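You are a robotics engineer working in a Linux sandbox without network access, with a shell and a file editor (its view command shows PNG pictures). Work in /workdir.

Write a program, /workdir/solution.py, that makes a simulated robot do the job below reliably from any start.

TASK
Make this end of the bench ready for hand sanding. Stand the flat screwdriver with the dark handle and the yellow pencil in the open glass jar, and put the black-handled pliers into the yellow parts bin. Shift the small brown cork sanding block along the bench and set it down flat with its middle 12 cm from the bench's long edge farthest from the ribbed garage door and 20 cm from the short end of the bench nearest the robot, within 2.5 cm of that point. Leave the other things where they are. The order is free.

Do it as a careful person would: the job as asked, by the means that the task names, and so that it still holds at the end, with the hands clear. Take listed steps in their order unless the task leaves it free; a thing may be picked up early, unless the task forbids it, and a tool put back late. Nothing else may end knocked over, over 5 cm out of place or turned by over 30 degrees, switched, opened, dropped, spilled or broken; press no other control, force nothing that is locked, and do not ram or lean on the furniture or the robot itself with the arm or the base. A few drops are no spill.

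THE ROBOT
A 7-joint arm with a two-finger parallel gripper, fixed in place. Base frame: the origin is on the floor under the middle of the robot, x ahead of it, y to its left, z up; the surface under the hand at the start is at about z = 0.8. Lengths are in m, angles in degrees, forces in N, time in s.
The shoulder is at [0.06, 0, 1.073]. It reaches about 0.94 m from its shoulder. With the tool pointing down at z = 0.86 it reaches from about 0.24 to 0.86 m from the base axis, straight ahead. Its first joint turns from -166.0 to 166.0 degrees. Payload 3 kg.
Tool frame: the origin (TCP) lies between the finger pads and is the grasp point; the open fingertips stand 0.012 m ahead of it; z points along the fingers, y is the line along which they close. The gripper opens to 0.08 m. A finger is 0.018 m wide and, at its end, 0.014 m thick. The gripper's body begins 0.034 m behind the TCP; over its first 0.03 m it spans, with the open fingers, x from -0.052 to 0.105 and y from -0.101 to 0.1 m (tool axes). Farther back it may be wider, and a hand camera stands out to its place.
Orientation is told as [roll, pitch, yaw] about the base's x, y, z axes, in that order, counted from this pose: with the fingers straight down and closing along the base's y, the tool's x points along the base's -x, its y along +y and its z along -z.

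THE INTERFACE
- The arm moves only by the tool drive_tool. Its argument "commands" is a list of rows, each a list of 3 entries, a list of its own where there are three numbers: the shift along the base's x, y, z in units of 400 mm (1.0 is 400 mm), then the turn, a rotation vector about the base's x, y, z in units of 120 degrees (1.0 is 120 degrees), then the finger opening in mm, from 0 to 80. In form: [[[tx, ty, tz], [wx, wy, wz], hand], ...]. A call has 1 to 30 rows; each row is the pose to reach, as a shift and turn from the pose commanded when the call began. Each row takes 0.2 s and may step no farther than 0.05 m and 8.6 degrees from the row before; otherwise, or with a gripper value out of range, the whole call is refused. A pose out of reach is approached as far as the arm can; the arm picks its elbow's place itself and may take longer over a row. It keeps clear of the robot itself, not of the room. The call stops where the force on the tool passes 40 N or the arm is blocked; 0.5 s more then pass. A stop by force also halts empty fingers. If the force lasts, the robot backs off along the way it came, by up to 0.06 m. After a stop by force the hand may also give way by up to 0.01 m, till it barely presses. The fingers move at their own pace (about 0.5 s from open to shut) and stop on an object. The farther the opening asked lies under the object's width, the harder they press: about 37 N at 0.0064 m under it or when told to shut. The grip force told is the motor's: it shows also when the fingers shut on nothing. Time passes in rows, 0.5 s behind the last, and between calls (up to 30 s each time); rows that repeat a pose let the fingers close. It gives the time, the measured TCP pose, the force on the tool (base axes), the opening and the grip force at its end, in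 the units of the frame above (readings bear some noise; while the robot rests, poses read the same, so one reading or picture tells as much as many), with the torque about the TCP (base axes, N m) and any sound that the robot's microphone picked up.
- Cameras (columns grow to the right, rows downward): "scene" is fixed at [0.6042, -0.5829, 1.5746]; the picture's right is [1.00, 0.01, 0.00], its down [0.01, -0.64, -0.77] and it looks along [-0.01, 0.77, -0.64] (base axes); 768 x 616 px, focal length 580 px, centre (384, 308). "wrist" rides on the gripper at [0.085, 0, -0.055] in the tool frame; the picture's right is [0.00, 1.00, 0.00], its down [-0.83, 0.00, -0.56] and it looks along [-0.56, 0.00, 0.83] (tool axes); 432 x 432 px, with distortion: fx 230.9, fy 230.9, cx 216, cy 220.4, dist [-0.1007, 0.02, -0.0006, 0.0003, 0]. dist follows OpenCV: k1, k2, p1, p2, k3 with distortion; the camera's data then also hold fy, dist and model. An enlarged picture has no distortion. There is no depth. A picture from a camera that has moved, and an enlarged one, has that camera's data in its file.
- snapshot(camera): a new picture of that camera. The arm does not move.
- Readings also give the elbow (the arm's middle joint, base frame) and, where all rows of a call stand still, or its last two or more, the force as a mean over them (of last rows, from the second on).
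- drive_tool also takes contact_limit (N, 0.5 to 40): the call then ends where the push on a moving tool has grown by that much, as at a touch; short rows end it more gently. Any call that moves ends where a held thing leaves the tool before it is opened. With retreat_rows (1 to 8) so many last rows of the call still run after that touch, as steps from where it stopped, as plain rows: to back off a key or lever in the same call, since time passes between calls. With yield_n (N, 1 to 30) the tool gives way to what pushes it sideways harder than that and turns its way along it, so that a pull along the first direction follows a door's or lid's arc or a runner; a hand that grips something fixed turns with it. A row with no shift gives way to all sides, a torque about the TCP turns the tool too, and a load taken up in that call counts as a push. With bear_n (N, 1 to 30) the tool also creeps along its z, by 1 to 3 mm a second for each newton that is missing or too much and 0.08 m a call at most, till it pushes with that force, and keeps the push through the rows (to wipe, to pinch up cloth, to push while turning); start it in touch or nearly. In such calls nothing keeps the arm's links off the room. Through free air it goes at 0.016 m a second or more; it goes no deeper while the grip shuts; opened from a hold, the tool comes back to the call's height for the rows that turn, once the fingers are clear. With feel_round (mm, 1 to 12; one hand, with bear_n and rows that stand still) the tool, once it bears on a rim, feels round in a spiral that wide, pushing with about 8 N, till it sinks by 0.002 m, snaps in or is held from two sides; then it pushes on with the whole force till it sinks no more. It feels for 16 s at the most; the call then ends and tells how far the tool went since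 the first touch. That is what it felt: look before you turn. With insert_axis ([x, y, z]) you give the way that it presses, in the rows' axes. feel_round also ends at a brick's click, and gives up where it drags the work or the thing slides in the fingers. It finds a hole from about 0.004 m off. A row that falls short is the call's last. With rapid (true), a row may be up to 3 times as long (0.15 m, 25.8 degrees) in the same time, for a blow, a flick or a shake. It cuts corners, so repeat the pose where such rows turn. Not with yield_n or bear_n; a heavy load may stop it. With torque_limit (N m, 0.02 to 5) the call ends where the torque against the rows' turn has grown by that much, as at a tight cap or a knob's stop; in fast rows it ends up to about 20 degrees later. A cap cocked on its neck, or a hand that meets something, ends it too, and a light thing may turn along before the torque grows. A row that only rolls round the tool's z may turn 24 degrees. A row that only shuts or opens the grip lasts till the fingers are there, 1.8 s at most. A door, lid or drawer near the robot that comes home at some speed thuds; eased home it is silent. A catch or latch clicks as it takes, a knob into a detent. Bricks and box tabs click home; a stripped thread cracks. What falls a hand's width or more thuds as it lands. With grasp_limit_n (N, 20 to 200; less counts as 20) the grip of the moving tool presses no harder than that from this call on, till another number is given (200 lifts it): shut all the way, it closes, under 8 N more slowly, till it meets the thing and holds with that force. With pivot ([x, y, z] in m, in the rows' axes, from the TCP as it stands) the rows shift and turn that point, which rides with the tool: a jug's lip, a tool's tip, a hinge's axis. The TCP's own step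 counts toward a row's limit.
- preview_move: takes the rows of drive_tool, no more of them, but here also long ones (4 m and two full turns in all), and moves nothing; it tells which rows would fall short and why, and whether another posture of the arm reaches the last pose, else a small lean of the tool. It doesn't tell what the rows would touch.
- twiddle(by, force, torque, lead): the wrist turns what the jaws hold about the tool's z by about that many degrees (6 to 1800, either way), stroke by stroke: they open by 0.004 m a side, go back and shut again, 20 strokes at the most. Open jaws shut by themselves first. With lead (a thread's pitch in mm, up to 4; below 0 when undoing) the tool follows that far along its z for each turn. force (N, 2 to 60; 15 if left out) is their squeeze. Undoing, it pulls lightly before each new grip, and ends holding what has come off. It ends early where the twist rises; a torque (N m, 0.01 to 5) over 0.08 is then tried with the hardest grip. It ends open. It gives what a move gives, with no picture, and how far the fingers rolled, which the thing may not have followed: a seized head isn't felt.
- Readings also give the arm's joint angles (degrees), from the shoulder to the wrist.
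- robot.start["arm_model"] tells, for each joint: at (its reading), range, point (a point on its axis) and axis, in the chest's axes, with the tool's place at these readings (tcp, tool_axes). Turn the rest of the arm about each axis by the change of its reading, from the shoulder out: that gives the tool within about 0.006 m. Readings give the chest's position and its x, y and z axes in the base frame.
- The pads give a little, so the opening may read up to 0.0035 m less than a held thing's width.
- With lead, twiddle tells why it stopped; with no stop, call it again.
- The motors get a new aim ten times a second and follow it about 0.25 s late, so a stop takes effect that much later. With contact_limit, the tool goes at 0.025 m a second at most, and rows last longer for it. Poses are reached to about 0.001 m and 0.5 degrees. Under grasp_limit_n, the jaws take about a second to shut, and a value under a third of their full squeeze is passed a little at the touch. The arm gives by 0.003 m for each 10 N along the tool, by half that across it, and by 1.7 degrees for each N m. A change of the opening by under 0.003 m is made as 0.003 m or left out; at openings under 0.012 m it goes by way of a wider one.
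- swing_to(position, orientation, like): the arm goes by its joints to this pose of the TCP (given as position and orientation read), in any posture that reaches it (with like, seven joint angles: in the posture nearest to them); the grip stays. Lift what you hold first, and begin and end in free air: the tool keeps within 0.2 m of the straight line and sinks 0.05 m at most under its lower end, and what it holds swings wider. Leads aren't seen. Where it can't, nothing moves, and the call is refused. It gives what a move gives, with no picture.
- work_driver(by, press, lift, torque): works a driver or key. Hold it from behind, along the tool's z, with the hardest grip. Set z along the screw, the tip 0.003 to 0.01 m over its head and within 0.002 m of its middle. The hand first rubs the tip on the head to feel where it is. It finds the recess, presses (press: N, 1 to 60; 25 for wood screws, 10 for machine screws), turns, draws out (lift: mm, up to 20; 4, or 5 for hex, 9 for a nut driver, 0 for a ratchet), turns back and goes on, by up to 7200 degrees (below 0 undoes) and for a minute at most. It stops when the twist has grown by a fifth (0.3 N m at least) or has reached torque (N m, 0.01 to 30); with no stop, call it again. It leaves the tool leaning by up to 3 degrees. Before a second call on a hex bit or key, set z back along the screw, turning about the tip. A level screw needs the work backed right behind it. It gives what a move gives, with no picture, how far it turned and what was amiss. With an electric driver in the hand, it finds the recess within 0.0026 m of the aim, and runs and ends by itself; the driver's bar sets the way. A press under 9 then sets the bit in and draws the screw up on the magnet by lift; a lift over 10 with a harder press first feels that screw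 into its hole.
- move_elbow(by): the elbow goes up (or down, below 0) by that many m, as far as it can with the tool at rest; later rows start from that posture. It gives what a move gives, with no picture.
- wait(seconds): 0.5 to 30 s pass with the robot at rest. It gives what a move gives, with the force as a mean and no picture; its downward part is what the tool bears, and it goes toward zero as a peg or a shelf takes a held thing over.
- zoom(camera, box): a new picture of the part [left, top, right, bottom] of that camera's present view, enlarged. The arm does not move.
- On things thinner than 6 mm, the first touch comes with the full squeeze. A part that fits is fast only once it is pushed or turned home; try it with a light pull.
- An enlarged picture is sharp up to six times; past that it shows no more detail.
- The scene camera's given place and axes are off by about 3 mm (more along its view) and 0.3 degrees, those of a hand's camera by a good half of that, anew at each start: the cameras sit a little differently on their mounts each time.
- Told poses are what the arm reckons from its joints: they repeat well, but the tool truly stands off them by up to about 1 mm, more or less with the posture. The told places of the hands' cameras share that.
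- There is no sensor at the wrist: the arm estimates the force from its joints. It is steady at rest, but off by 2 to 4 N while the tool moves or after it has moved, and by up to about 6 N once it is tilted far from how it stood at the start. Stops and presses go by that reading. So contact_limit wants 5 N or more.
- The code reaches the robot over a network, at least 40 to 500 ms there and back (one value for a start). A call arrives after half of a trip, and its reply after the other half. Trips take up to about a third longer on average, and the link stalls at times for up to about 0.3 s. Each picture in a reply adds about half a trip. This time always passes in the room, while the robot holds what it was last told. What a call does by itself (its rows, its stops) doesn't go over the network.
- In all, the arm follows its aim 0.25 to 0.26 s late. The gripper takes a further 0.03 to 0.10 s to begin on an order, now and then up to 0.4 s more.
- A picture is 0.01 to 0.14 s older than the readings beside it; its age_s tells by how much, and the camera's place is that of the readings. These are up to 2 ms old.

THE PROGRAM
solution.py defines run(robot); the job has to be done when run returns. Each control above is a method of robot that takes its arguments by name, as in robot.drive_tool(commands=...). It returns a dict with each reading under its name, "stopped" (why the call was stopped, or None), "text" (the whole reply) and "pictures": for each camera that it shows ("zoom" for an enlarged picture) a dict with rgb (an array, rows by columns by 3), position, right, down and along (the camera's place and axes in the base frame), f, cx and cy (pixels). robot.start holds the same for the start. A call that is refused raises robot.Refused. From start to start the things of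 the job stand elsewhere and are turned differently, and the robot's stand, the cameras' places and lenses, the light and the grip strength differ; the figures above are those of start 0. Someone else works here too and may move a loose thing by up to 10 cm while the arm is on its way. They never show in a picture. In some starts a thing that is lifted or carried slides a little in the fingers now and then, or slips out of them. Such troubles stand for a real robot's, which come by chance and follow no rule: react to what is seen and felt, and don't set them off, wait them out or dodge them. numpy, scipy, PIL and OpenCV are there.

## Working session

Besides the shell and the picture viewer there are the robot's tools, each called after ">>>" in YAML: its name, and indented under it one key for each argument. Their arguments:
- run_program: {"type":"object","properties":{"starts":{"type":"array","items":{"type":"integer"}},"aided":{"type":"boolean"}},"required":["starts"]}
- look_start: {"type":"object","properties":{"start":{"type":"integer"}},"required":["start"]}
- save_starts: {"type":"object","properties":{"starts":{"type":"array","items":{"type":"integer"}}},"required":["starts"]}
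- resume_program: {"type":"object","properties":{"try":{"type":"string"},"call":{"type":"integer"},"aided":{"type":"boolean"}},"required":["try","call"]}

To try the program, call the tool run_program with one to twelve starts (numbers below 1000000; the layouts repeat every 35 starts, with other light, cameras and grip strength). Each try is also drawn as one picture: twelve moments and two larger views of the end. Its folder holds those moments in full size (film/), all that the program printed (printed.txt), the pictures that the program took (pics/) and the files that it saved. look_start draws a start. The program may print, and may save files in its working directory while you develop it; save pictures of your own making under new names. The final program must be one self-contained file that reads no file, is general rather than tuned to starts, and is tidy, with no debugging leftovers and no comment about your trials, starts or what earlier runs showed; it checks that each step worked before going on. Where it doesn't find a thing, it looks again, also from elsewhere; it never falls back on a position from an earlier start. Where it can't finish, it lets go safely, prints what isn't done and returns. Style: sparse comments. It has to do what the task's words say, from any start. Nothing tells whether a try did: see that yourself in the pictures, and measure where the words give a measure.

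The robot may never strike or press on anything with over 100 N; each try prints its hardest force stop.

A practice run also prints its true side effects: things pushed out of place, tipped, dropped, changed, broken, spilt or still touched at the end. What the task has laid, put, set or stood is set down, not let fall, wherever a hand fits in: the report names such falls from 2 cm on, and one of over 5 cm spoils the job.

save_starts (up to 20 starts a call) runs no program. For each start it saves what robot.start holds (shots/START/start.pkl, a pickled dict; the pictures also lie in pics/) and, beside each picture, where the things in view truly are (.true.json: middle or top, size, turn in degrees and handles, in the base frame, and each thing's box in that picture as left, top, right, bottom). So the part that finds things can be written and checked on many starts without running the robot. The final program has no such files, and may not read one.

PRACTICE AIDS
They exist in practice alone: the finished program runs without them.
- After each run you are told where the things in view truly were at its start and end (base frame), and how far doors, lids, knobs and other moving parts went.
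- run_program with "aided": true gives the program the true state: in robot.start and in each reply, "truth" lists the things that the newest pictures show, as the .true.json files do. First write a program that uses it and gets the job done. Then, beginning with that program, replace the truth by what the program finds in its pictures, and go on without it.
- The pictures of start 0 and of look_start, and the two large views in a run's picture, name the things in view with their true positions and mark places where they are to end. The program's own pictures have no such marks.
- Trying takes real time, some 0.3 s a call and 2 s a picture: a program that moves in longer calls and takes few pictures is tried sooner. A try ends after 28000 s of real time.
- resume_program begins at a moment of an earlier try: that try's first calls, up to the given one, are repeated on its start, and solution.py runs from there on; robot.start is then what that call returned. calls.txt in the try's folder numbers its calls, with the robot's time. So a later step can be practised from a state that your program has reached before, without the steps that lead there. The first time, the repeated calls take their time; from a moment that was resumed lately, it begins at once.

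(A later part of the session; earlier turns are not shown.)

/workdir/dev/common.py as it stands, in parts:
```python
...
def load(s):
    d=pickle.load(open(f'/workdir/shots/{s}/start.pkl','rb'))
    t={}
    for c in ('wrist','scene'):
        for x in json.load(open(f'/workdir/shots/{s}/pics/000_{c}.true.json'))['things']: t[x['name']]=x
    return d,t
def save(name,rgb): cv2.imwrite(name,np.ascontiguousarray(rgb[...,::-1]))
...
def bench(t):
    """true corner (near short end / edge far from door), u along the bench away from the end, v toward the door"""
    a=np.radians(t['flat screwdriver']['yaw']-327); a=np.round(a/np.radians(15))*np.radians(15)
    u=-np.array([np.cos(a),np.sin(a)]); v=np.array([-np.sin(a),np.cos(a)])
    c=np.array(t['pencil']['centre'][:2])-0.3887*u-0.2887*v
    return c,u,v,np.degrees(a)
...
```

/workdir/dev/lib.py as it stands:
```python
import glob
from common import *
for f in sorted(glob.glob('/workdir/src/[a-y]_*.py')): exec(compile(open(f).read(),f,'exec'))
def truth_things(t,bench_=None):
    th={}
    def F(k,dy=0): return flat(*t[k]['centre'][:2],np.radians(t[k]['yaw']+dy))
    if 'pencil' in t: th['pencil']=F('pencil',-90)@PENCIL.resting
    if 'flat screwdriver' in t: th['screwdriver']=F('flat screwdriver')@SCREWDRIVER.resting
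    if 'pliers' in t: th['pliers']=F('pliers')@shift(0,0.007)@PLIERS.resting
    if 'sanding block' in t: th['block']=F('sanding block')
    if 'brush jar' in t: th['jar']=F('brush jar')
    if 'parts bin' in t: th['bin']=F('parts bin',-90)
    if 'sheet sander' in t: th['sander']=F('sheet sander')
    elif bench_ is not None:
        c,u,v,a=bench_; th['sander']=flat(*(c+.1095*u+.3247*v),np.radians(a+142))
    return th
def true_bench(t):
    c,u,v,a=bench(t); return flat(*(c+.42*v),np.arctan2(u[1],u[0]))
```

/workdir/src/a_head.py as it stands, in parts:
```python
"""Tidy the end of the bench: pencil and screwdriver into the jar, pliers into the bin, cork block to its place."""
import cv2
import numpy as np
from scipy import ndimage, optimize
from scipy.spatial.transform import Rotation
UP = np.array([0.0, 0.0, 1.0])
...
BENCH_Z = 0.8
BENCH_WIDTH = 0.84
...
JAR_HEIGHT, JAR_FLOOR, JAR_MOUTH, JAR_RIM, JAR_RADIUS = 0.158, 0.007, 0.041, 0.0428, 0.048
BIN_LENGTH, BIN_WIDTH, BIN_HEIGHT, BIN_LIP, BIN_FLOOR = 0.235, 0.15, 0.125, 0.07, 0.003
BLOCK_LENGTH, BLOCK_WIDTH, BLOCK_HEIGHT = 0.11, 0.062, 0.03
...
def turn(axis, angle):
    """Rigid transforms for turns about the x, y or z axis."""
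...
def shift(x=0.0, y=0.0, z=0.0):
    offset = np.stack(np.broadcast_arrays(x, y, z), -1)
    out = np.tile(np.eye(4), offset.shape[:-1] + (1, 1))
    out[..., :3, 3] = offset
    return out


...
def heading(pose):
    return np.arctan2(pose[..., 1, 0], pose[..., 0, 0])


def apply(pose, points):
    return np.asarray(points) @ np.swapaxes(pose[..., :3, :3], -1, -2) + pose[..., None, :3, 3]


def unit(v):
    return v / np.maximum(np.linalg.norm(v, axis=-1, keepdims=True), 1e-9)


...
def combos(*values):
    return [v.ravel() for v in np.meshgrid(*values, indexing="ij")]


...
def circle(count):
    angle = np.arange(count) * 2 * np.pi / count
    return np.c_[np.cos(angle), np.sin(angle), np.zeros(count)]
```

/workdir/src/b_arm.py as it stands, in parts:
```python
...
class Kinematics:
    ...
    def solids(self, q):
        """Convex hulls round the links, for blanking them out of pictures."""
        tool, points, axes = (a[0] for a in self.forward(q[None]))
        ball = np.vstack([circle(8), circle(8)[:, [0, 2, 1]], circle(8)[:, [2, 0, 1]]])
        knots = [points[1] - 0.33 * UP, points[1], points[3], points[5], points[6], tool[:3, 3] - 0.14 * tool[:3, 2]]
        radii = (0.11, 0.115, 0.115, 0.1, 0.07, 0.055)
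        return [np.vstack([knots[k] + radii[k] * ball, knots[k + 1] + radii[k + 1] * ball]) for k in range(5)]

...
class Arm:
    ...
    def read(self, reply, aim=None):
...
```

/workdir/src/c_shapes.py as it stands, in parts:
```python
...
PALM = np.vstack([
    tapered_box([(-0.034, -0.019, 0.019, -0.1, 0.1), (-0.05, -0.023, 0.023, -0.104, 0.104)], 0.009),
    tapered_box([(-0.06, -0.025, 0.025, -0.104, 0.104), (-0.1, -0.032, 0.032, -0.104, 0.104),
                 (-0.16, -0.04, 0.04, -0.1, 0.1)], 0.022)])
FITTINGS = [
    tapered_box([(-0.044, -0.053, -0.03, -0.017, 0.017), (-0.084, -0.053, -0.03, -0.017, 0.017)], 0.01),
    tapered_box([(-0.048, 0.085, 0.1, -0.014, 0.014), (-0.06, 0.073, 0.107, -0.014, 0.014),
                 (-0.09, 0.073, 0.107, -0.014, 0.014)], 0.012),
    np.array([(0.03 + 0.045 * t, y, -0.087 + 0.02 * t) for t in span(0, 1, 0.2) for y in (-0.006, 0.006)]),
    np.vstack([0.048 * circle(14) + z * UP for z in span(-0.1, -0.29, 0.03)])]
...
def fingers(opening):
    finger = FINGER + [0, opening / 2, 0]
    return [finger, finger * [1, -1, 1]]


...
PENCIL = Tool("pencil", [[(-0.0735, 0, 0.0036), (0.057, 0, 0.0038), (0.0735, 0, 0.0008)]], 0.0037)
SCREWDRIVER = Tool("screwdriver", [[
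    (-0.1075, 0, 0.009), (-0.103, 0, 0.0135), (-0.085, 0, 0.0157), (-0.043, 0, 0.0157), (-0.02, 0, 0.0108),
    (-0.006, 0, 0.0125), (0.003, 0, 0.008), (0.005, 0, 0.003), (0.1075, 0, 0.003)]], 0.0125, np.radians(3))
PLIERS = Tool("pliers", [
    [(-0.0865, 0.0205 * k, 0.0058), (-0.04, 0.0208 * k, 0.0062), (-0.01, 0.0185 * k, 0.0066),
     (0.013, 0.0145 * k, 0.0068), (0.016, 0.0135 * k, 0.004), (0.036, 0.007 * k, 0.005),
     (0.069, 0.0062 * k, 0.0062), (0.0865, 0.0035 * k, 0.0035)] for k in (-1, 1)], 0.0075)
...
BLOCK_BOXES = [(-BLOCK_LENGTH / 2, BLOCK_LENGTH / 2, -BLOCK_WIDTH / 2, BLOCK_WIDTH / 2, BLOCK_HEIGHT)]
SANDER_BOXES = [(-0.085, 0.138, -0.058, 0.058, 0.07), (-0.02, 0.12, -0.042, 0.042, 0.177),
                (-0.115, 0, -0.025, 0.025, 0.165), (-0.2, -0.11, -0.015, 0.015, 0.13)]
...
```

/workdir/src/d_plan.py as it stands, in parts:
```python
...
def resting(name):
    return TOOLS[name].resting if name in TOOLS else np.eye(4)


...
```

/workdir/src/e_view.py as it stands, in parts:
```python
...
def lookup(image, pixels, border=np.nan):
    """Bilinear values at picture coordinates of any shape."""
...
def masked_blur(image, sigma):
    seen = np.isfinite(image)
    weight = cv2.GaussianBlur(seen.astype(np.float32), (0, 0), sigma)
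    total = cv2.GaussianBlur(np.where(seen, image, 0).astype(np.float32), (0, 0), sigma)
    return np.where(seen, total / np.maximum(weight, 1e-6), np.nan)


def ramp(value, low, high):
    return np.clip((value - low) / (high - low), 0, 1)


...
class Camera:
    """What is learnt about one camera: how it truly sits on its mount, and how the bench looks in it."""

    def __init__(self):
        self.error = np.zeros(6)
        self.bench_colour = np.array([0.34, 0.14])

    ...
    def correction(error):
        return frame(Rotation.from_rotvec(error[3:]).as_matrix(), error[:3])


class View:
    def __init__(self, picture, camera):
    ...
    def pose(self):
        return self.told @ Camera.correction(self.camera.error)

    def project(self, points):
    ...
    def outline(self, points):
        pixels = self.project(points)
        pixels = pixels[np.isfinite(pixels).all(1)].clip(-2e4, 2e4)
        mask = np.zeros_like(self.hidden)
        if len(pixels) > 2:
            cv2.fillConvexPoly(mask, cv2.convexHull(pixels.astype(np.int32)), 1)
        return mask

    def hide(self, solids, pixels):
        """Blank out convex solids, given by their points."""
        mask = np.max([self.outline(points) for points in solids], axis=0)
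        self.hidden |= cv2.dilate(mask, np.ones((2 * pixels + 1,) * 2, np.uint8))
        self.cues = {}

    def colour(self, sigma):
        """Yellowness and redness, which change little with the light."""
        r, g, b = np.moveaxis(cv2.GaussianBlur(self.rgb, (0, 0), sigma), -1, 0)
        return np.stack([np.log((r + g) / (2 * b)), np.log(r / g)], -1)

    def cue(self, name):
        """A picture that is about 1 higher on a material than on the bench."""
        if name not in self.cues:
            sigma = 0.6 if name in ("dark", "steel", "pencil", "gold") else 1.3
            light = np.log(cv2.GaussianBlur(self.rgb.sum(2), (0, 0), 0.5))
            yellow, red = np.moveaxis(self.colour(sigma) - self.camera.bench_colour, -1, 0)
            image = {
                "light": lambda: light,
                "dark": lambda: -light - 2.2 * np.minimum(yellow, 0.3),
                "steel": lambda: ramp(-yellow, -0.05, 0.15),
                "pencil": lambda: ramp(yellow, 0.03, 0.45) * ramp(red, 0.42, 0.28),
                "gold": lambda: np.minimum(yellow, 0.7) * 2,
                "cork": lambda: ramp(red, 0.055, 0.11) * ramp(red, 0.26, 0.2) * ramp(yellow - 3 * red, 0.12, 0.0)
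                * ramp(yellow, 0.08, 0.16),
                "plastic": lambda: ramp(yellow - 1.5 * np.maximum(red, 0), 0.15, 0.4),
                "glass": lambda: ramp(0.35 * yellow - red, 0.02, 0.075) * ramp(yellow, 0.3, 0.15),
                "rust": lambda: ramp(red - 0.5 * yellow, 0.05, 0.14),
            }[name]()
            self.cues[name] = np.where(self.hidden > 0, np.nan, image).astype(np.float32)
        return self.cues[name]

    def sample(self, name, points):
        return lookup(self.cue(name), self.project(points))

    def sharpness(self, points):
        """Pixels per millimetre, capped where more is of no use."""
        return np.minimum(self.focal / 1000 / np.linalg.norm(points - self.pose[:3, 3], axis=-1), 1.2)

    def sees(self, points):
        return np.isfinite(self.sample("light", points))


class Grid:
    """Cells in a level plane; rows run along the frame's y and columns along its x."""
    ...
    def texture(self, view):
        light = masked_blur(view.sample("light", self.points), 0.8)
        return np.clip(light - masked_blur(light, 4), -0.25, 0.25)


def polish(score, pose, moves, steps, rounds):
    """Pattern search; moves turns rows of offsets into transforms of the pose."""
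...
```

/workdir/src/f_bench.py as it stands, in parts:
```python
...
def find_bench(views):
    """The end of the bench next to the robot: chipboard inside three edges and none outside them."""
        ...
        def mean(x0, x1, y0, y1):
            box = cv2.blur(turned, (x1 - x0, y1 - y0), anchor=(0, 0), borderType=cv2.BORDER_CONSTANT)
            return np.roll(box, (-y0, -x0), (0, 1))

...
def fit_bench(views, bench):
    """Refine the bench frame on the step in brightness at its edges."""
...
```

```bash
cd /workdir && python - <<'EOF'
s=open('src/e_view.py').read()
s=s.replace('''        light = masked_blur(view.sample("light", self.points), 0.8)
''','''        sigma = 0.4 * self.cell * view.focal / (view.pose[2, 3] - BENCH_Z + 0.2)
        light = masked_blur(lookup(masked_blur(view.cue("light"), sigma), view.project(self.points)), 0.6)
''')
open('src/e_view.py','w').write(s)
s=open('src/f_bench.py').read()
s+='''

def door_side(views, bench):
    """The side of the bench, as a sign of y, beyond which the most ribs run along it."""
    ribs = {}
    for side in (-1, 1):
        grid = Grid(bench, (-0.3, 1.5), sorted((0.46 * side, 1.2 * side)), 0.005)
        counts = [0]
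        for view in views:
            slope = np.gradient(masked_blur(view.sample("light", grid.points), 1), axis=0)
            seen = np.isfinite(slope).sum(1)
            line = np.nansum(np.clip(slope / 0.03, -1, 1), 1) / np.maximum(seen, 80)
            counts.append(ndimage.label(line > 0.5)[1] + ndimage.label(line < -0.5)[1])
        ribs[side] = sum(sorted(counts)[-3:])
    if abs(ribs[1] - ribs[-1]) < 6:
        return None
    return max(ribs, key=ribs.get)


def stereo_pairs(views):
    return [(i, j) for j in range(len(views)) for i in range(j)
            if np.linalg.norm(views[i].pose[:3, 3] - views[j].pose[:3, 3]) > 0.08]


def calibrate(views, bench):
    """Find how each camera sits on its mount, so that all views agree on the grain of the bench."""
    grid = Grid(bench, (0, 0.8), (-BENCH_WIDTH / 2, BENCH_WIDTH / 2), 0.002)
    textures = [grid.texture(view) for view in views]
    cameras = list({id(view.camera): view.camera for view in views}.values())
    size, slack = 24, 9
    matches = []
    for i, j in stereo_pairs(views):
        for r, c in zip(*combos(*[np.arange(slack, n - size - slack, size) for n in textures[0].shape])):
            patch = textures[i][r:r + size, c:c + size]
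            area = textures[j][r - slack:r + size + slack, c - slack:c + size + slack]
            if not np.isfinite(patch.sum() + area.sum()):
                continue
            fit = cv2.matchTemplate(area, patch, cv2.TM_CCOEFF_NORMED)
            _, peak, _, (x, y) = cv2.minMaxLoc(fit)
            if peak > 0.65 and 0 < min(x, y) and max(x, y) < 2 * slack:
                fine = [(a - b) / (2 * (a + b - 2 * peak) - 1e-9) for a, _, b in (fit[y, x - 1:x + 2], fit[y - 1:y + 2, x])]
                point = grid.points[r + size // 2, c + size // 2]
                offset = bench[:3, :2] @ (np.array([x, y]) + fine - slack) * grid.cell
                matches.append(((i, j), (point, point + offset)))
    if len(matches) < 30:
        return
    index, points = (np.array(column) for column in zip(*matches))
    poses = np.array([view.pose for view in views])[index]
    rays = np.einsum("...ji,...j->...i", poses[..., :3, :3], points - poses[..., :3, 3])
    told = np.array([view.told for view in views])
    owner = [cameras.index(view.camera) for view in views]
    spread = np.array([camera.spread for camera in cameras])

    def misfit(errors):
        fixes = np.array([Camera.correction(e) for e in errors.reshape(-1, 6) * spread])
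        eyes = (told @ fixes[owner])[index]
        ways = np.einsum("...ij,...j->...i", eyes[..., :3, :3], rays)
        hits = eyes[..., :2, 3] + ways[..., :2] * ((BENCH_Z - eyes[..., 2, 3]) / ways[..., 2])[..., None]
        return np.r_[(hits[:, 0] - hits[:, 1]).ravel() / 0.001, errors]

    errors = np.zeros(spread.size)
    for scale in (5, 1):
        errors = optimize.least_squares(misfit, errors, loss="cauchy", f_scale=scale, max_nfev=40).x
    if np.abs(errors).max() < 6:
        for camera, error in zip(cameras, errors.reshape(-1, 6) * spread):
            camera.error = error
    print(len(matches), np.median(np.abs(misfit(errors*0))).round(2), np.median(np.abs(misfit(errors))).round(2), errors.round(1))


def bare_bench(views, grid):
    """Cells where two views show the same grain, so that nothing can lie there."""
    textures = [grid.texture(view) for view in views]
    best = np.zeros(textures[0].shape)
    for i, j in stereo_pairs(views):
        both = 0 * textures[i] * textures[j]
        aa, bb, ab = (masked_blur(both + textures[m] * textures[n], 4) for m, n in ((i, i), (j, j), (i, j)))
        best = np.fmax(best, ab / np.sqrt(aa * bb + 4e-7))
    return best


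def learn_colours(views, grid, bare):
    for camera in {view.camera for view in views}:
        colours = np.vstack([lookup(view.colour(1.3), view.project(grid.points[bare]))[view.sees(grid.points[bare])]
                             for view in views if view.camera is camera])
        if len(colours) > 500:
            camera.bench_colour = np.median(colours, 0)
'''
open('src/f_bench.py','w').write(s)
s=open('src/e_view.py').read()
s=s.replace('''    def __init__(self):
        self.error = np.zeros(6)''','''    def __init__(self, spread):
        self.spread = spread * np.array([0.003, 0.003, 0.004, 0.005, 0.005, 0.005])
        self.error = np.zeros(6)''')
open('src/e_view.py','w').write(s)
EOF
cat >> dev/lib.py <<'EOF'
def survey_dirs(): return sorted(glob.glob('/workdir/runs/00[89]_start*'),key=lambda d:int(d.split('start')[1]))
def load_views(L,K,cams):
    views=[]
    for l in L:
        v=View(l['pic'],cams[l['cam']]); sol=[apply(l['pose'],p) for p in fingers(l['opening'])+[PALM]]
        if l['cam']=='scene': sol+=K.solids(l['q'])+[apply(l['pose'],p) for p in FITTINGS]
        v.hide(sol,3); views.append(v)
    return views
def load_survey(d):
    D=pickle.load(open(d+'/survey.pkl','rb')); K=Kinematics(D['start']); cams={'scene':Camera(1),'wrist':Camera(.6)}
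    s=int(d.split('start')[1]); t=load(s%35)[1]
    return s,load_views(D['log'],K,cams),t,cams
EOF
cat > dev/t_c.py <<'EOF'
from lib import *
import time
ims=[]
for d in survey_dirs():
    s,V,t,cams=load_survey(d); t0=time.time()
    b=find_bench(V); t1=time.time(); calibrate(V,b); t2=time.time(); f=fit_bench(V,b); e=np.linalg.inv(true_bench(t))@f
    g=Grid(f,(0,.9),(-.42,.42),.002); bare=bare_bench(V,g); learn_colours(V,g,bare>.7)
    print(s,(e[:2,3]*1000).round(1),np.degrees(heading(e)).round(2),door_side(V,f),[c.bench_colour.round(2) for c in cams.values()],round(t1-t0,1),round(t2-t1,1),round(time.time()-t2,1))
    ims.append((ramp(bare,.3,.9)*255).astype(np.uint8))
    pickle.dump((f,[(c.error,c.bench_colour) for c in cams.values()]),open(d+'/cal.pkl','wb'))
save('a.png',grid(ims[:12],4))
EOF
cd dev; python t_c.py
```

```text
1258 4.19 0.4 [ 0.9  0.7  0.5 -0.4 -0.9 -0.8 -0.4  0.8 -0.1 -0.6 -0.6 -0.4]
0 [1.3 3. ] -0.08 -1 [array([0.31, 0.13], dtype=float32), array([0.41, 0.19], dtype=float32)] 1.3 0.9 0.9
1074 3.48 0.33 [ 0.1 -0.1  2.   0.2 -0.7 -0.1  0.3  0.2 -1.6  0.1 -0.6 -1.1]
1 [2. 1.] -0.0 -1 [array([0.34, 0.14], dtype=float32), array([0.34, 0.14], dtype=float32)] 1.0 1.2 0.9
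638 2.18 0.3 [-0.1 -0.2 -0.6 -0.3  0.2  0.2  0.2  1.   2.5  1.   0.6 -0.7]
2 [-1.2 -0.5] -0.08 -1 [array([0.37, 0.16], dtype=float32), array([0.33, 0.12], dtype=float32)] 1.1 0.5 0.8
1118 3.0 0.29 [ 1.3  0.9  1.  -0.3 -1.4  0.4 -0.5  0.3  0.3  0.8 -0.9  0.4]
3 [ 1.  -2.3] -0.0 -1 [array([0.35, 0.15], dtype=float32), array([0.36, 0.16], dtype=float32)] 1.6 1.1 0.9
763 3.18 0.24 [ 0.2  1.   0.8  0.4  0.4 -0.6  0.9 -1.1 -1.4 -0.  -1.4 -0.4]
4 [1.7 3.5] -0.0 -1 [array([0.32, 0.13], dtype=float32), array([0.35, 0.15], dtype=float32)] 1.3 0.6 0.8
1645 2.1 0.31 [-0.1  0.  -0.   0.5 -0.   0.5  0.1 -0.5 -0.4 -0.6 -1.   1.3]
6 [ 0.4 -1.6] -0.09 -1 [array([0.26, 0.08], dtype=float32), array([0.36, 0.16], dtype=float32)] 1.3 1.0 0.9
697 4.47 0.24 [ 0.5  0.7  0.6  0.6 -1.1  0.5 -0.3 -0.5  0.5 -0.1 -0.5 -0.3]
9 [ 1.2 -2.6] 0.08 -1 [array([0.33, 0.12], dtype=float32), array([0.3 , 0.11], dtype=float32)] 1.2 0.7 0.8
967 3.63 0.29 [-0.1  0.4  0.3  0.3 -0.9  1.  -0.1 -0.1 -1.5  0.6 -0.3 -0.1]
12 [-0.3 -1.7] -0.08 -1 [array([0.34, 0.15], dtype=float32), array([0.32, 0.12], dtype=float32)] 1.3 1.0 1.0
856 2.44 0.27 [ 0.2 -1.1  0.4 -0.3  0.4 -0.  -0.  -0.5  1.5 -1.1 -0.4 -0.6]
15 [0.2 0.2] -0.08 -1 [array([0.32, 0.12], dtype=float32), array([0.25, 0.08], dtype=float32)] 1.3 0.7 0.8
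824 3.43 0.21 [ 0.7  0.   0.5 -1.2 -0.3 -0.4 -0.2  0.1  0.4 -0.4 -0.2 -0.8]
17 [-0.3 -0.4] -0.0 -1 [array([0.34, 0.14], dtype=float32), array([0.36, 0.16], dtype=float32)] 1.1 0.7 0.9
1206 1.98 0.4 [-0.2 -0.5  0.1  0.3  0.3 -0.2  0.3  0.6  0.8  0.5 -0.2 -0.4]
20 [ 1.2 -2.1] 0.09 -1 [array([0.37, 0.18], dtype=float32), array([0.36, 0.15], dtype=float32)] 1.2 0.8 0.8
669 1.92 0.42 [-0.5  0.2 -0.  -0.1 -0.2 -0.5 -0.4 -0.6  0.4 -1.2  0.7  0.5]
23 [ 1.  -0.2] 0.08 -1 [array([0.29, 0.12], dtype=float32), array([0.37, 0.17], dtype=float32)] 1.0 0.6 0.8
1175 1.79 0.4 [-0.   1.  -0.3 -0.  -0.6 -0.5  0.4 -0.  -0.5  0.3 -0.6  0.3]
27 [1.9 1.2] -0.08 -1 [array([0.33, 0.14], dtype=float32), array([0.39, 0.19], dtype=float32)] 1.0 0.7 0.7
1662 5.1 0.24 [-0.3  0.4  1.2  1.3 -0.1 -0.7  0.3  0.2  0.  -0.2 -1.  -0.2]
29 [ 0.2 -0. ] 0.01 -1 [array([0.34, 0.13], dtype=float32), array([0.33, 0.12], dtype=float32)] 0.9 0.9 0.7
1544 2.16 0.23 [ 1.  -0.3  0.3 -0.5 -0.4 -0.6  0.1 -0.1  0.1  1.  -0.6  0.2]
31 [ 0.3 -0.2] -0.01 -1 [array([0.34, 0.16], dtype=float32), array([0.32, 0.12], dtype=float32)] 0.9 0.9 0.8
1028 3.57 0.25 [ 1.2  1.5 -0.2 -0.2  0.2  0.  -0.6 -0.5  0.  -0.7 -0.3 -0.6]
33 [ 1.8 -1. ] -0.08 -1 [array([0.32, 0.12], dtype=float32), array([0.29, 0.1 ], dtype=float32)] 1.0 0.6 0.8
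```

View /workdir/dev/a.png

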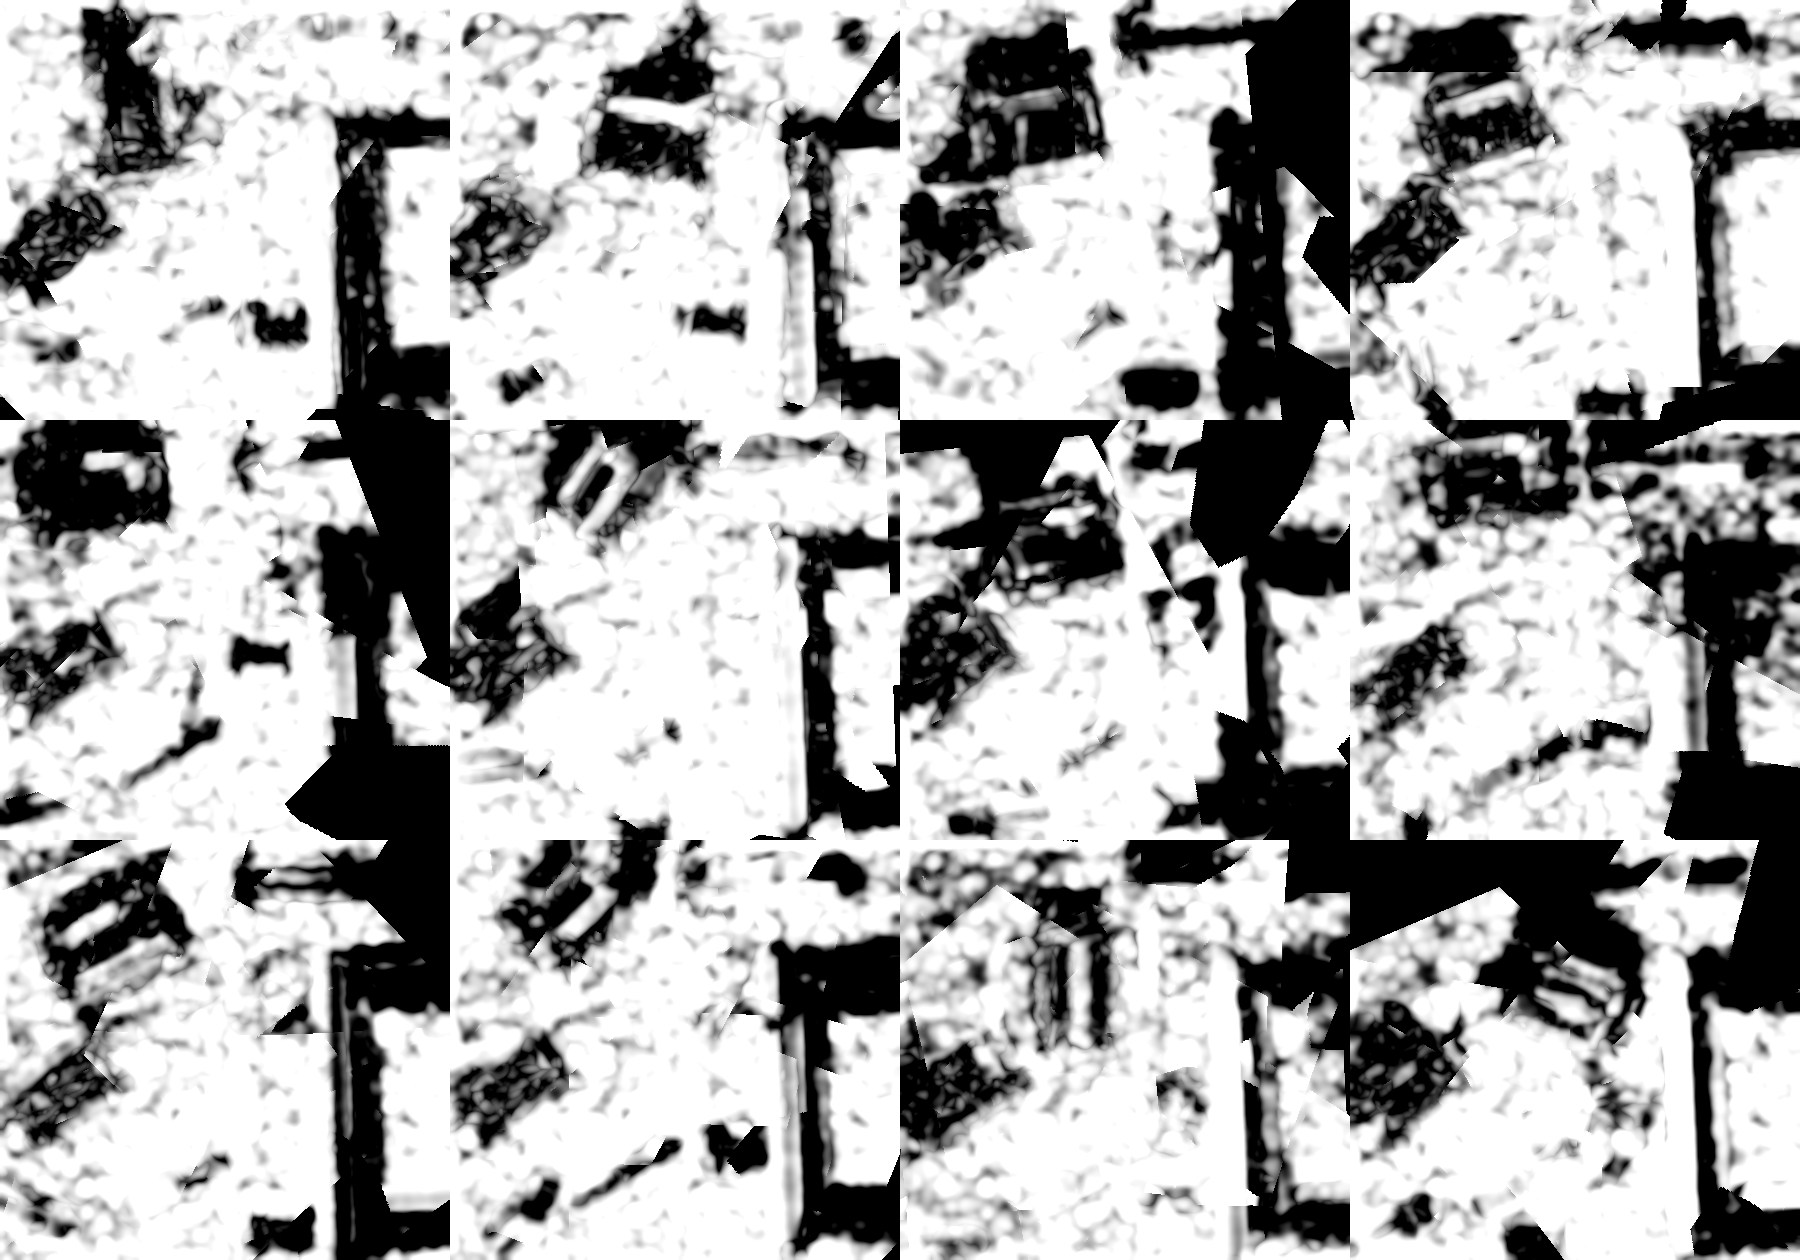

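```bash
cd /workdir && sed -i '/print(len(matches)/d' src/f_bench.py && cat > src/g_things.py <<'EOF'


# ---------------------------------------------------------------- finding things

class Tubes:
    """A part made of balls (x, y, z, radius) that are strung along axes."""

    def __init__(self, cue, balls, axes=(1.0, 0, 0), ends=(), weight=1.0):
        self.cue, self.weight, self.ends = cue, weight, ends
        self.points, self.radii = balls[:, :3], balls[:, 3:]
        self.axes = np.broadcast_to(axes, self.points.shape)
        self.halo = max(0.005, 0.5 * self.radii.mean())

    def edges(self, eye, reach):
        """Pairs of points just inside and just outside the outline, as seen from the eye."""
        across = unit(np.cross(self.axes, self.points - eye))
        inner, outer = np.maximum(self.radii - reach, 0) * across, (self.radii + reach) * across
        inside, outside = [self.points + inner, self.points - inner], [self.points + outer, self.points - outer]
        for end in self.ends:
            way = np.array([np.sign(end), 0, 0])
            near = np.abs(self.points[:, 0] - end) < 0.001
            tips = np.repeat(self.points[near], 3, 0)
            inside.append(tips - (reach + 0.002) * way)
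            outside.append(tips + (reach + 0.002) * way)
        return np.vstack(inside), np.vstack(outside)

    def distance(self, x, y):
        return np.min([np.hypot(x - p[0], y - p[1]) - r for p, r in zip(self.points, self.radii)], axis=0)


class Hull:
    """A convex part, given by its corners."""

    def __init__(self, cue, points, weight=1.0):
        self.cue, self.points, self.weight, self.halo = cue, points, weight, 0.014

    def edges(self, eye, reach):
        rays = self.points - eye
        ahead = unit(rays.mean(0))
        right = unit(np.cross(ahead, [0.3, 0.9, 0.1]))
        seen = rays @ np.array([right, np.cross(ahead, right)]).T / np.maximum(rays @ ahead, 1e-3)[:, None]
        corners = self.points[cv2.convexHull(seen.astype(np.float32), returnPoints=False)[:, 0]]
        inside, outside = [], []
        for a, b in zip(corners, np.roll(corners, 1, 0)):
            count = int(np.linalg.norm(b - a) / 0.005) + 1
            line = a + (np.arange(count)[:, None] + 0.5) / count * (b - a)
            across = unit(np.cross(b - a, a - eye))
            across *= reach * np.sign(across @ (a - self.points.mean(0)))
            inside.append(line - across)
            outside.append(line + across)
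        return np.vstack(inside), np.vstack(outside)

    def distance(self, x, y):
        planes = spatial.ConvexHull(self.points[:, :2]).equations
        return np.max([a * x + b * y + c for a, b, c in planes], axis=0)


def corners(*levels):
    return np.array([(x, y, z) for z, x0, x1, y0, y1 in levels for x in (x0, x1) for y in (y0, y1)])


def section(tool, low, high):
    balls = tool.balls[(tool.balls[:, 0] >= low) & (tool.balls[:, 0] <= high)]
    return np.insert(balls, 2, 0, axis=1)


def cylinder(radius, low, high):
    return np.vstack([radius * circle(24) + z * UP for z in (low, high)])


PARTS = {
    "pencil": [Tubes("pencil", section(PENCIL, -0.059, 0.058), ends=(-0.0575, 0.057))],
    "screwdriver": [Tubes("dark", section(SCREWDRIVER, -1, 0), ends=(-0.1075,)),
                    Tubes("dark", section(SCREWDRIVER, 0.01, 0.1))],
    "pliers": [Tubes("dark", section(PLIERS, -1, 0.012), ends=(-0.0865,)),
               Hull("steel", corners((0, 0.032, 0.072, -0.0125, 0.0125), (0.004, 0.032, 0.086, -0.006, 0.006)), 0.5)],
    "block": [Hull("cork", corners(*[(z,) + BLOCK_BOXES[0][:4] for z in (0, BLOCK_HEIGHT)]))],
    "jar": [Tubes("gold", np.c_[JAR_RIM * circle(48) + (JAR_HEIGHT - 0.001) * UP, np.full(48, 0.0015)],
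                  np.cross(UP, circle(48))),
            Hull("glass", cylinder(JAR_RADIUS - 0.001, 0.004, JAR_HEIGHT - 0.02))],
    "bin": [Hull("plastic", corners((0, -0.11, 0.11, -0.068, 0.068), (BIN_HEIGHT, -0.117, 0.117, -0.075, 0.075)))],
    "sander": [Hull("rust", corners((0.02, -0.07, 0.125, -0.05, 0.05), (0.06, -0.06, 0.11, -0.045, 0.045))),
               Hull("grey", np.vstack([corners(*[(z, -0.01, 0.11, -0.038, 0.038) for z in (0.12, 0.16)]),
                                       corners(*[(z, -0.11, -0.1, -0.02, 0.02) for z in (0.12, 0.15)])]))],
}
EOF
sed -i 's/^from scipy import ndimage, optimize$/from scipy import ndimage, optimize, spatial/' src/a_head.py
cat >> dev/lib.py <<'EOF'
def load_cal(d):
    s,V,t,cams=load_survey(d); b,cs=pickle.load(open(d+'/cal.pkl','rb'))
    for c,(e,col) in zip(cams.values(),cs): c.error,c.bench_colour=e,col
    return s,V,t,b
def overlay(v,name,pose,size=280,cue=None,draw=True):
    eye=apply(np.linalg.inv(pose),v.pose[None,:3,3])[0]
    P=[v.project(apply(pose,sum(p.edges(eye,1e-5))/2)) for p in PARTS[name]]
    A=np.vstack(P)
    if not np.isfinite(A).all(): return None
    c=(A.min(0)+A.max(0))/2; h=(A.max(0)-A.min(0)).max()*.62
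    if (c<0).any() or (c>v.size).any(): return None
    k=size/2/h; M=np.array([[k,0,size/2-k*(c[0]-.5)],[0,k,size/2-k*(c[1]-.5)]])
    src=(255*np.clip(v.rgb/200,0,1)**.7).astype(np.uint8) if cue is None else np.dstack([np.nan_to_num(v.cue(cue)*255).clip(0,255).astype(np.uint8)]*3)
    im=cv2.warpAffine(src,M,(size,size),flags=cv2.INTER_LINEAR)
    for p,col in zip(P,[(0,255,255),(255,0,255),(0,255,0)]):
        if draw:
            for x in (p-c)*k+size/2: cv2.circle(im,(int(round(x[0])),int(round(x[1]))),1,col,-1)
    return im
EOF
cat > dev/t_o.py <<'EOF'
from lib import *
import sys
rows=[]
for name in sys.argv[1].split(','):
    ims=[]
    for d in survey_dirs()[int(sys.argv[2]):]:
        s,V,t,b=load_cal(d); th=truth_things(t,bench(t))
        o=[overlay(v,name,th[name]) for v in V[2:]]; ims+=[x for x in o if x is not None][:4]
        if len(ims)>=6: break
    rows+=ims[:6]
save('a.png',grid(rows,6))
EOF
cd dev; python t_o.py bin,sander,jar,pliers,pencil 1
```

```text
(no output)
```

View /workdir/dev/a.png

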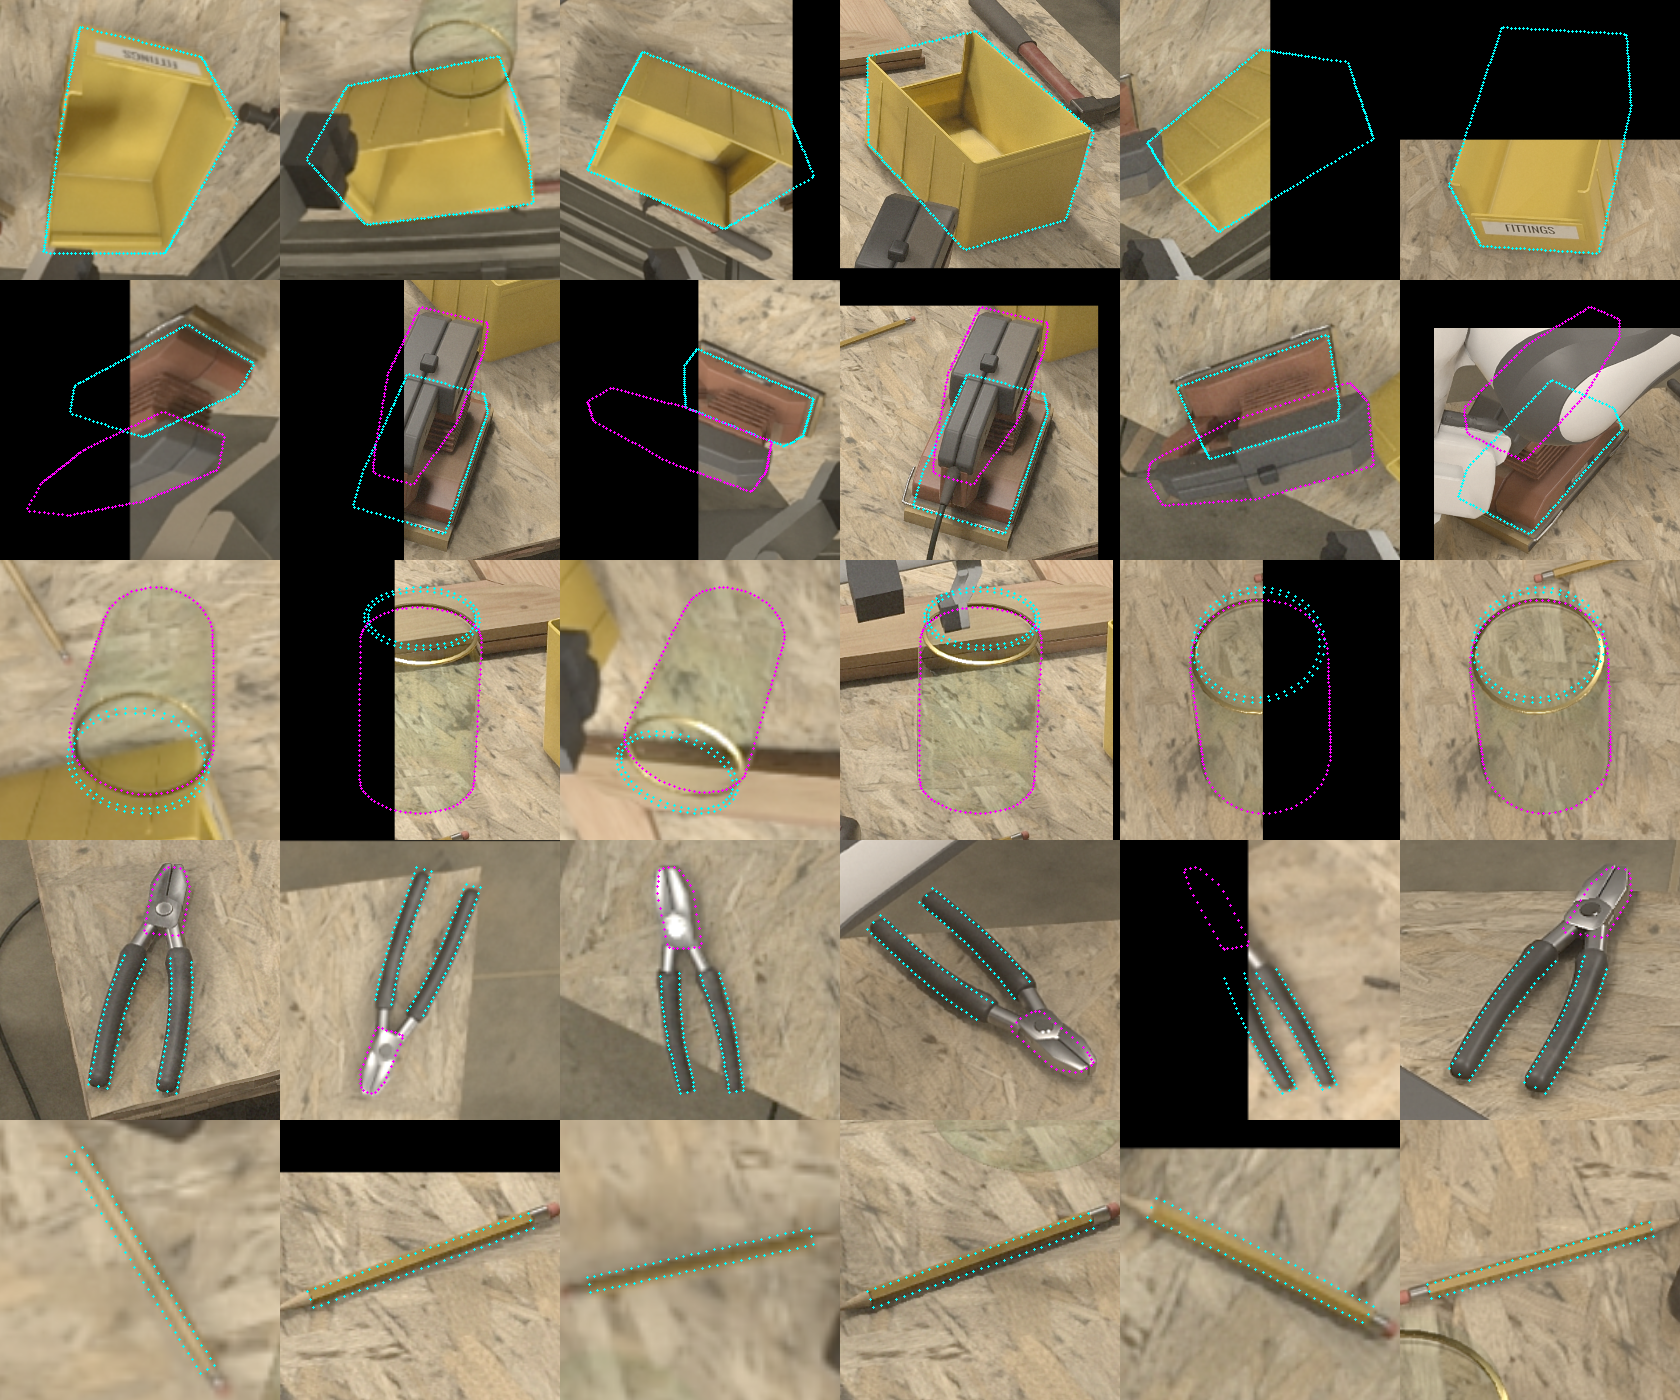

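```bash
cd /workdir && python - <<'EOF'
s=open('src/e_view.py').read()
s=s.replace('''                "rust": lambda: ramp(red - 0.5 * yellow, 0.05, 0.14),
''','''                "rust": lambda: ramp(red - 0.5 * yellow, 0.05, 0.14),
                "grey": lambda: ramp(-yellow, 0.03, 0.16),
''')
open('src/e_view.py','w').write(s)
s=open('src/g_things.py').read()
s+='''
HIDING = {"bin": [PARTS["bin"][0].points], "sander": [corners((0, *b[:4]), (b[4], *b[:4])) for b in SANDER_BOXES[:3]]}


class Finder:
    """Looks for one thing in some views, in which the tall things that may hide it are blanked out."""

    def __init__(self, name, views, others):
        self.name, self.views, self.parts = name, views, PARTS[name]
        solids = [apply(pose, solid) for other, pose in others.items() if other != name
                  for solid in HIDING.get(other, ())]
        self.layers = []
        for view in views:
            covered = np.max([view.outline(solid) for solid in solids] + [view.hidden], axis=0) > 0
            self.layers.append({part.cue: np.where(covered, np.float32(np.nan), view.cue(part.cue))
                                for part in self.parts})

    def contrasts(self, poses, reach):
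        """For each part: how well its outline shows at each pose, and in how many views' worth."""
        means, amounts = [], []
        for part in self.parts:
            total, amount = np.zeros(len(poses)), np.zeros(len(poses))
            for view, layer in zip(self.views, self.layers):
                sharp = view.sharpness(poses[0, :3, 3])
                eye = apply(np.linalg.inv(poses[0]), view.pose[None, :3, 3])[0]
                inside, outside = (lookup(layer[part.cue], view.project(apply(poses, points)))
                                   for points in part.edges(eye, reach + 0.0006 / sharp))
                step = np.clip(inside - outside, -0.5, 1)
                total += sharp * np.nansum(step, 1) / step.shape[1]
                amount += sharp * np.isfinite(step).mean(1)
            means.append(total / (amount + 0.15))
            amounts.append(amount)
        return np.array(means), np.array(amounts)

    def fit(self, pose, moves=slide, steps=None, rounds=(4, 2, 1, 0.5)):
        """The best pose near a guess, and how much it looks like the thing."""
        weights = np.array([part.weight for part in self.parts])
        if steps is None:
            steps = (0.001, 0.001, 0.012 * (self.name != "jar"))
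        pose = polish(lambda poses, size: weights @ self.contrasts(poses, 0.0008 * size)[0], pose, moves, steps, rounds)[0]
        return pose, self.likeness(pose)

    def likeness(self, pose):
        means = self.contrasts(pose[None], 0.002)[0][:, 0]
        return np.average(means, weights=[part.weight for part in self.parts]) / 2 + means.min() / 2

    def candidates(self, grid, count):
        """The poses on a grid at which the top view is most like the thing."""
        slices = []
        for part in self.parts:
            height = (resting(self.name)[2, 3] + part.points[:, 2].mean() / 2 + part.points[:, 2].max() / 2) * UP
            values = np.array([lookup(masked_blur(layer[part.cue], 1), view.project(grid.points + height))
                               for view, layer in zip(self.views, self.layers)])
            if part.cue == "dark":
                values -= np.array([masked_blur(value, 0.03 / grid.cell) for value in values])
            weights = np.isfinite(values) * np.array([view.sharpness(grid.points) for view in self.views])
            slices.append(((np.nan_to_num(values) * weights).sum(0) / (weights.sum(0) + 0.05)).astype(np.float32))
        half = int(0.14 / grid.cell)
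        x, y = np.meshgrid(*[np.arange(-half, half + 1) * grid.cell] * 2)
        kernels = []
        for part in self.parts:
            distance = part.distance(x, y)
            inside, halo = distance < 0.0005, (distance > 0.002) & (distance < 0.002 + part.halo)
            kernels.append((inside / inside.sum() - halo / halo.sum()).astype(np.float32))
        angles = [0] if self.name == "jar" else np.arange(0, 180 if self.name in SYMMETRIC else 360, 4)
        scores = []
        for angle in angles:
            spin = cv2.getRotationMatrix2D((half, half), -float(angle), 1)
            each = [cv2.filter2D(image, -1, cv2.warpAffine(kernel, spin, kernel.shape), borderType=cv2.BORDER_CONSTANT)
                    for image, kernel in zip(slices, kernels)]
            scores.append(np.mean(each, 0) + np.min(each, 0))
        scores, poses = np.array(scores), []
        for _ in range(count):
            k, r, c = np.unravel_index(np.argmax(scores), scores.shape)
            poses.append(grid.pose @ shift(grid.xs[c], grid.ys[r]) @ turn("z", np.radians(angles[k])) @ resting(self.name))
            near, alike = int(0.03 / grid.cell), np.abs((np.array(angles) - angles[k] + 180) % 360 - 180) < 40
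            scores[alike, max(r - near, 0):r + near, max(c - near, 0):c + near] = -9
        return poses

    def search(self, grid):
        return max((self.fit(pose) for pose in self.candidates(grid, 4)), key=lambda found: found[1])


SYMMETRIC = ("pencil", "block", "bin")
'''
open('src/g_things.py','w').write(s)
EOF
cat > dev/t_x.py <<'EOF'
from lib import *
R={}
for d in survey_dirs()[:8]:
    s,V,t,b=load_cal(d); th=truth_things(t,bench(t)); F=Finder('jar',V,th)
    for h in np.arange(.138,.152,.002):
        for r in (.040,.0415,.043,.0445,.046):
            F.parts=[Tubes("gold", np.c_[r * circle(48) + h * UP, np.full(48, 0.0015)],np.cross(UP, circle(48)))]
            R.setdefault((round(h,3),r),[]).append(F.contrasts(th['jar'][None],.001)[0][0,0])
for k in sorted(R,key=lambda k:-np.mean(R[k]))[:6]: print(k,np.round(R[k],2))
EOF
cd dev; python t_x.py
```

```text
(np.float64(0.142), 0.043) [0.56 0.28 0.47 0.44 0.44 0.23 0.67 0.46]
(np.float64(0.142), 0.0445) [0.31 0.37 0.5  0.22 0.26 0.23 0.56 0.31]
(np.float64(0.14), 0.043) [0.45 0.21 0.21 0.34 0.68 0.07 0.41 0.22]
(np.float64(0.144), 0.043) [0.16 0.07 0.48 0.35 0.07 0.34 0.53 0.28]
(np.float64(0.14), 0.0445) [0.25 0.23 0.42 0.19 0.38 0.09 0.4  0.3 ]
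(np.float64(0.144), 0.0445) [0.17 0.01 0.34 0.19 0.11 0.26 0.26 0.11]
```

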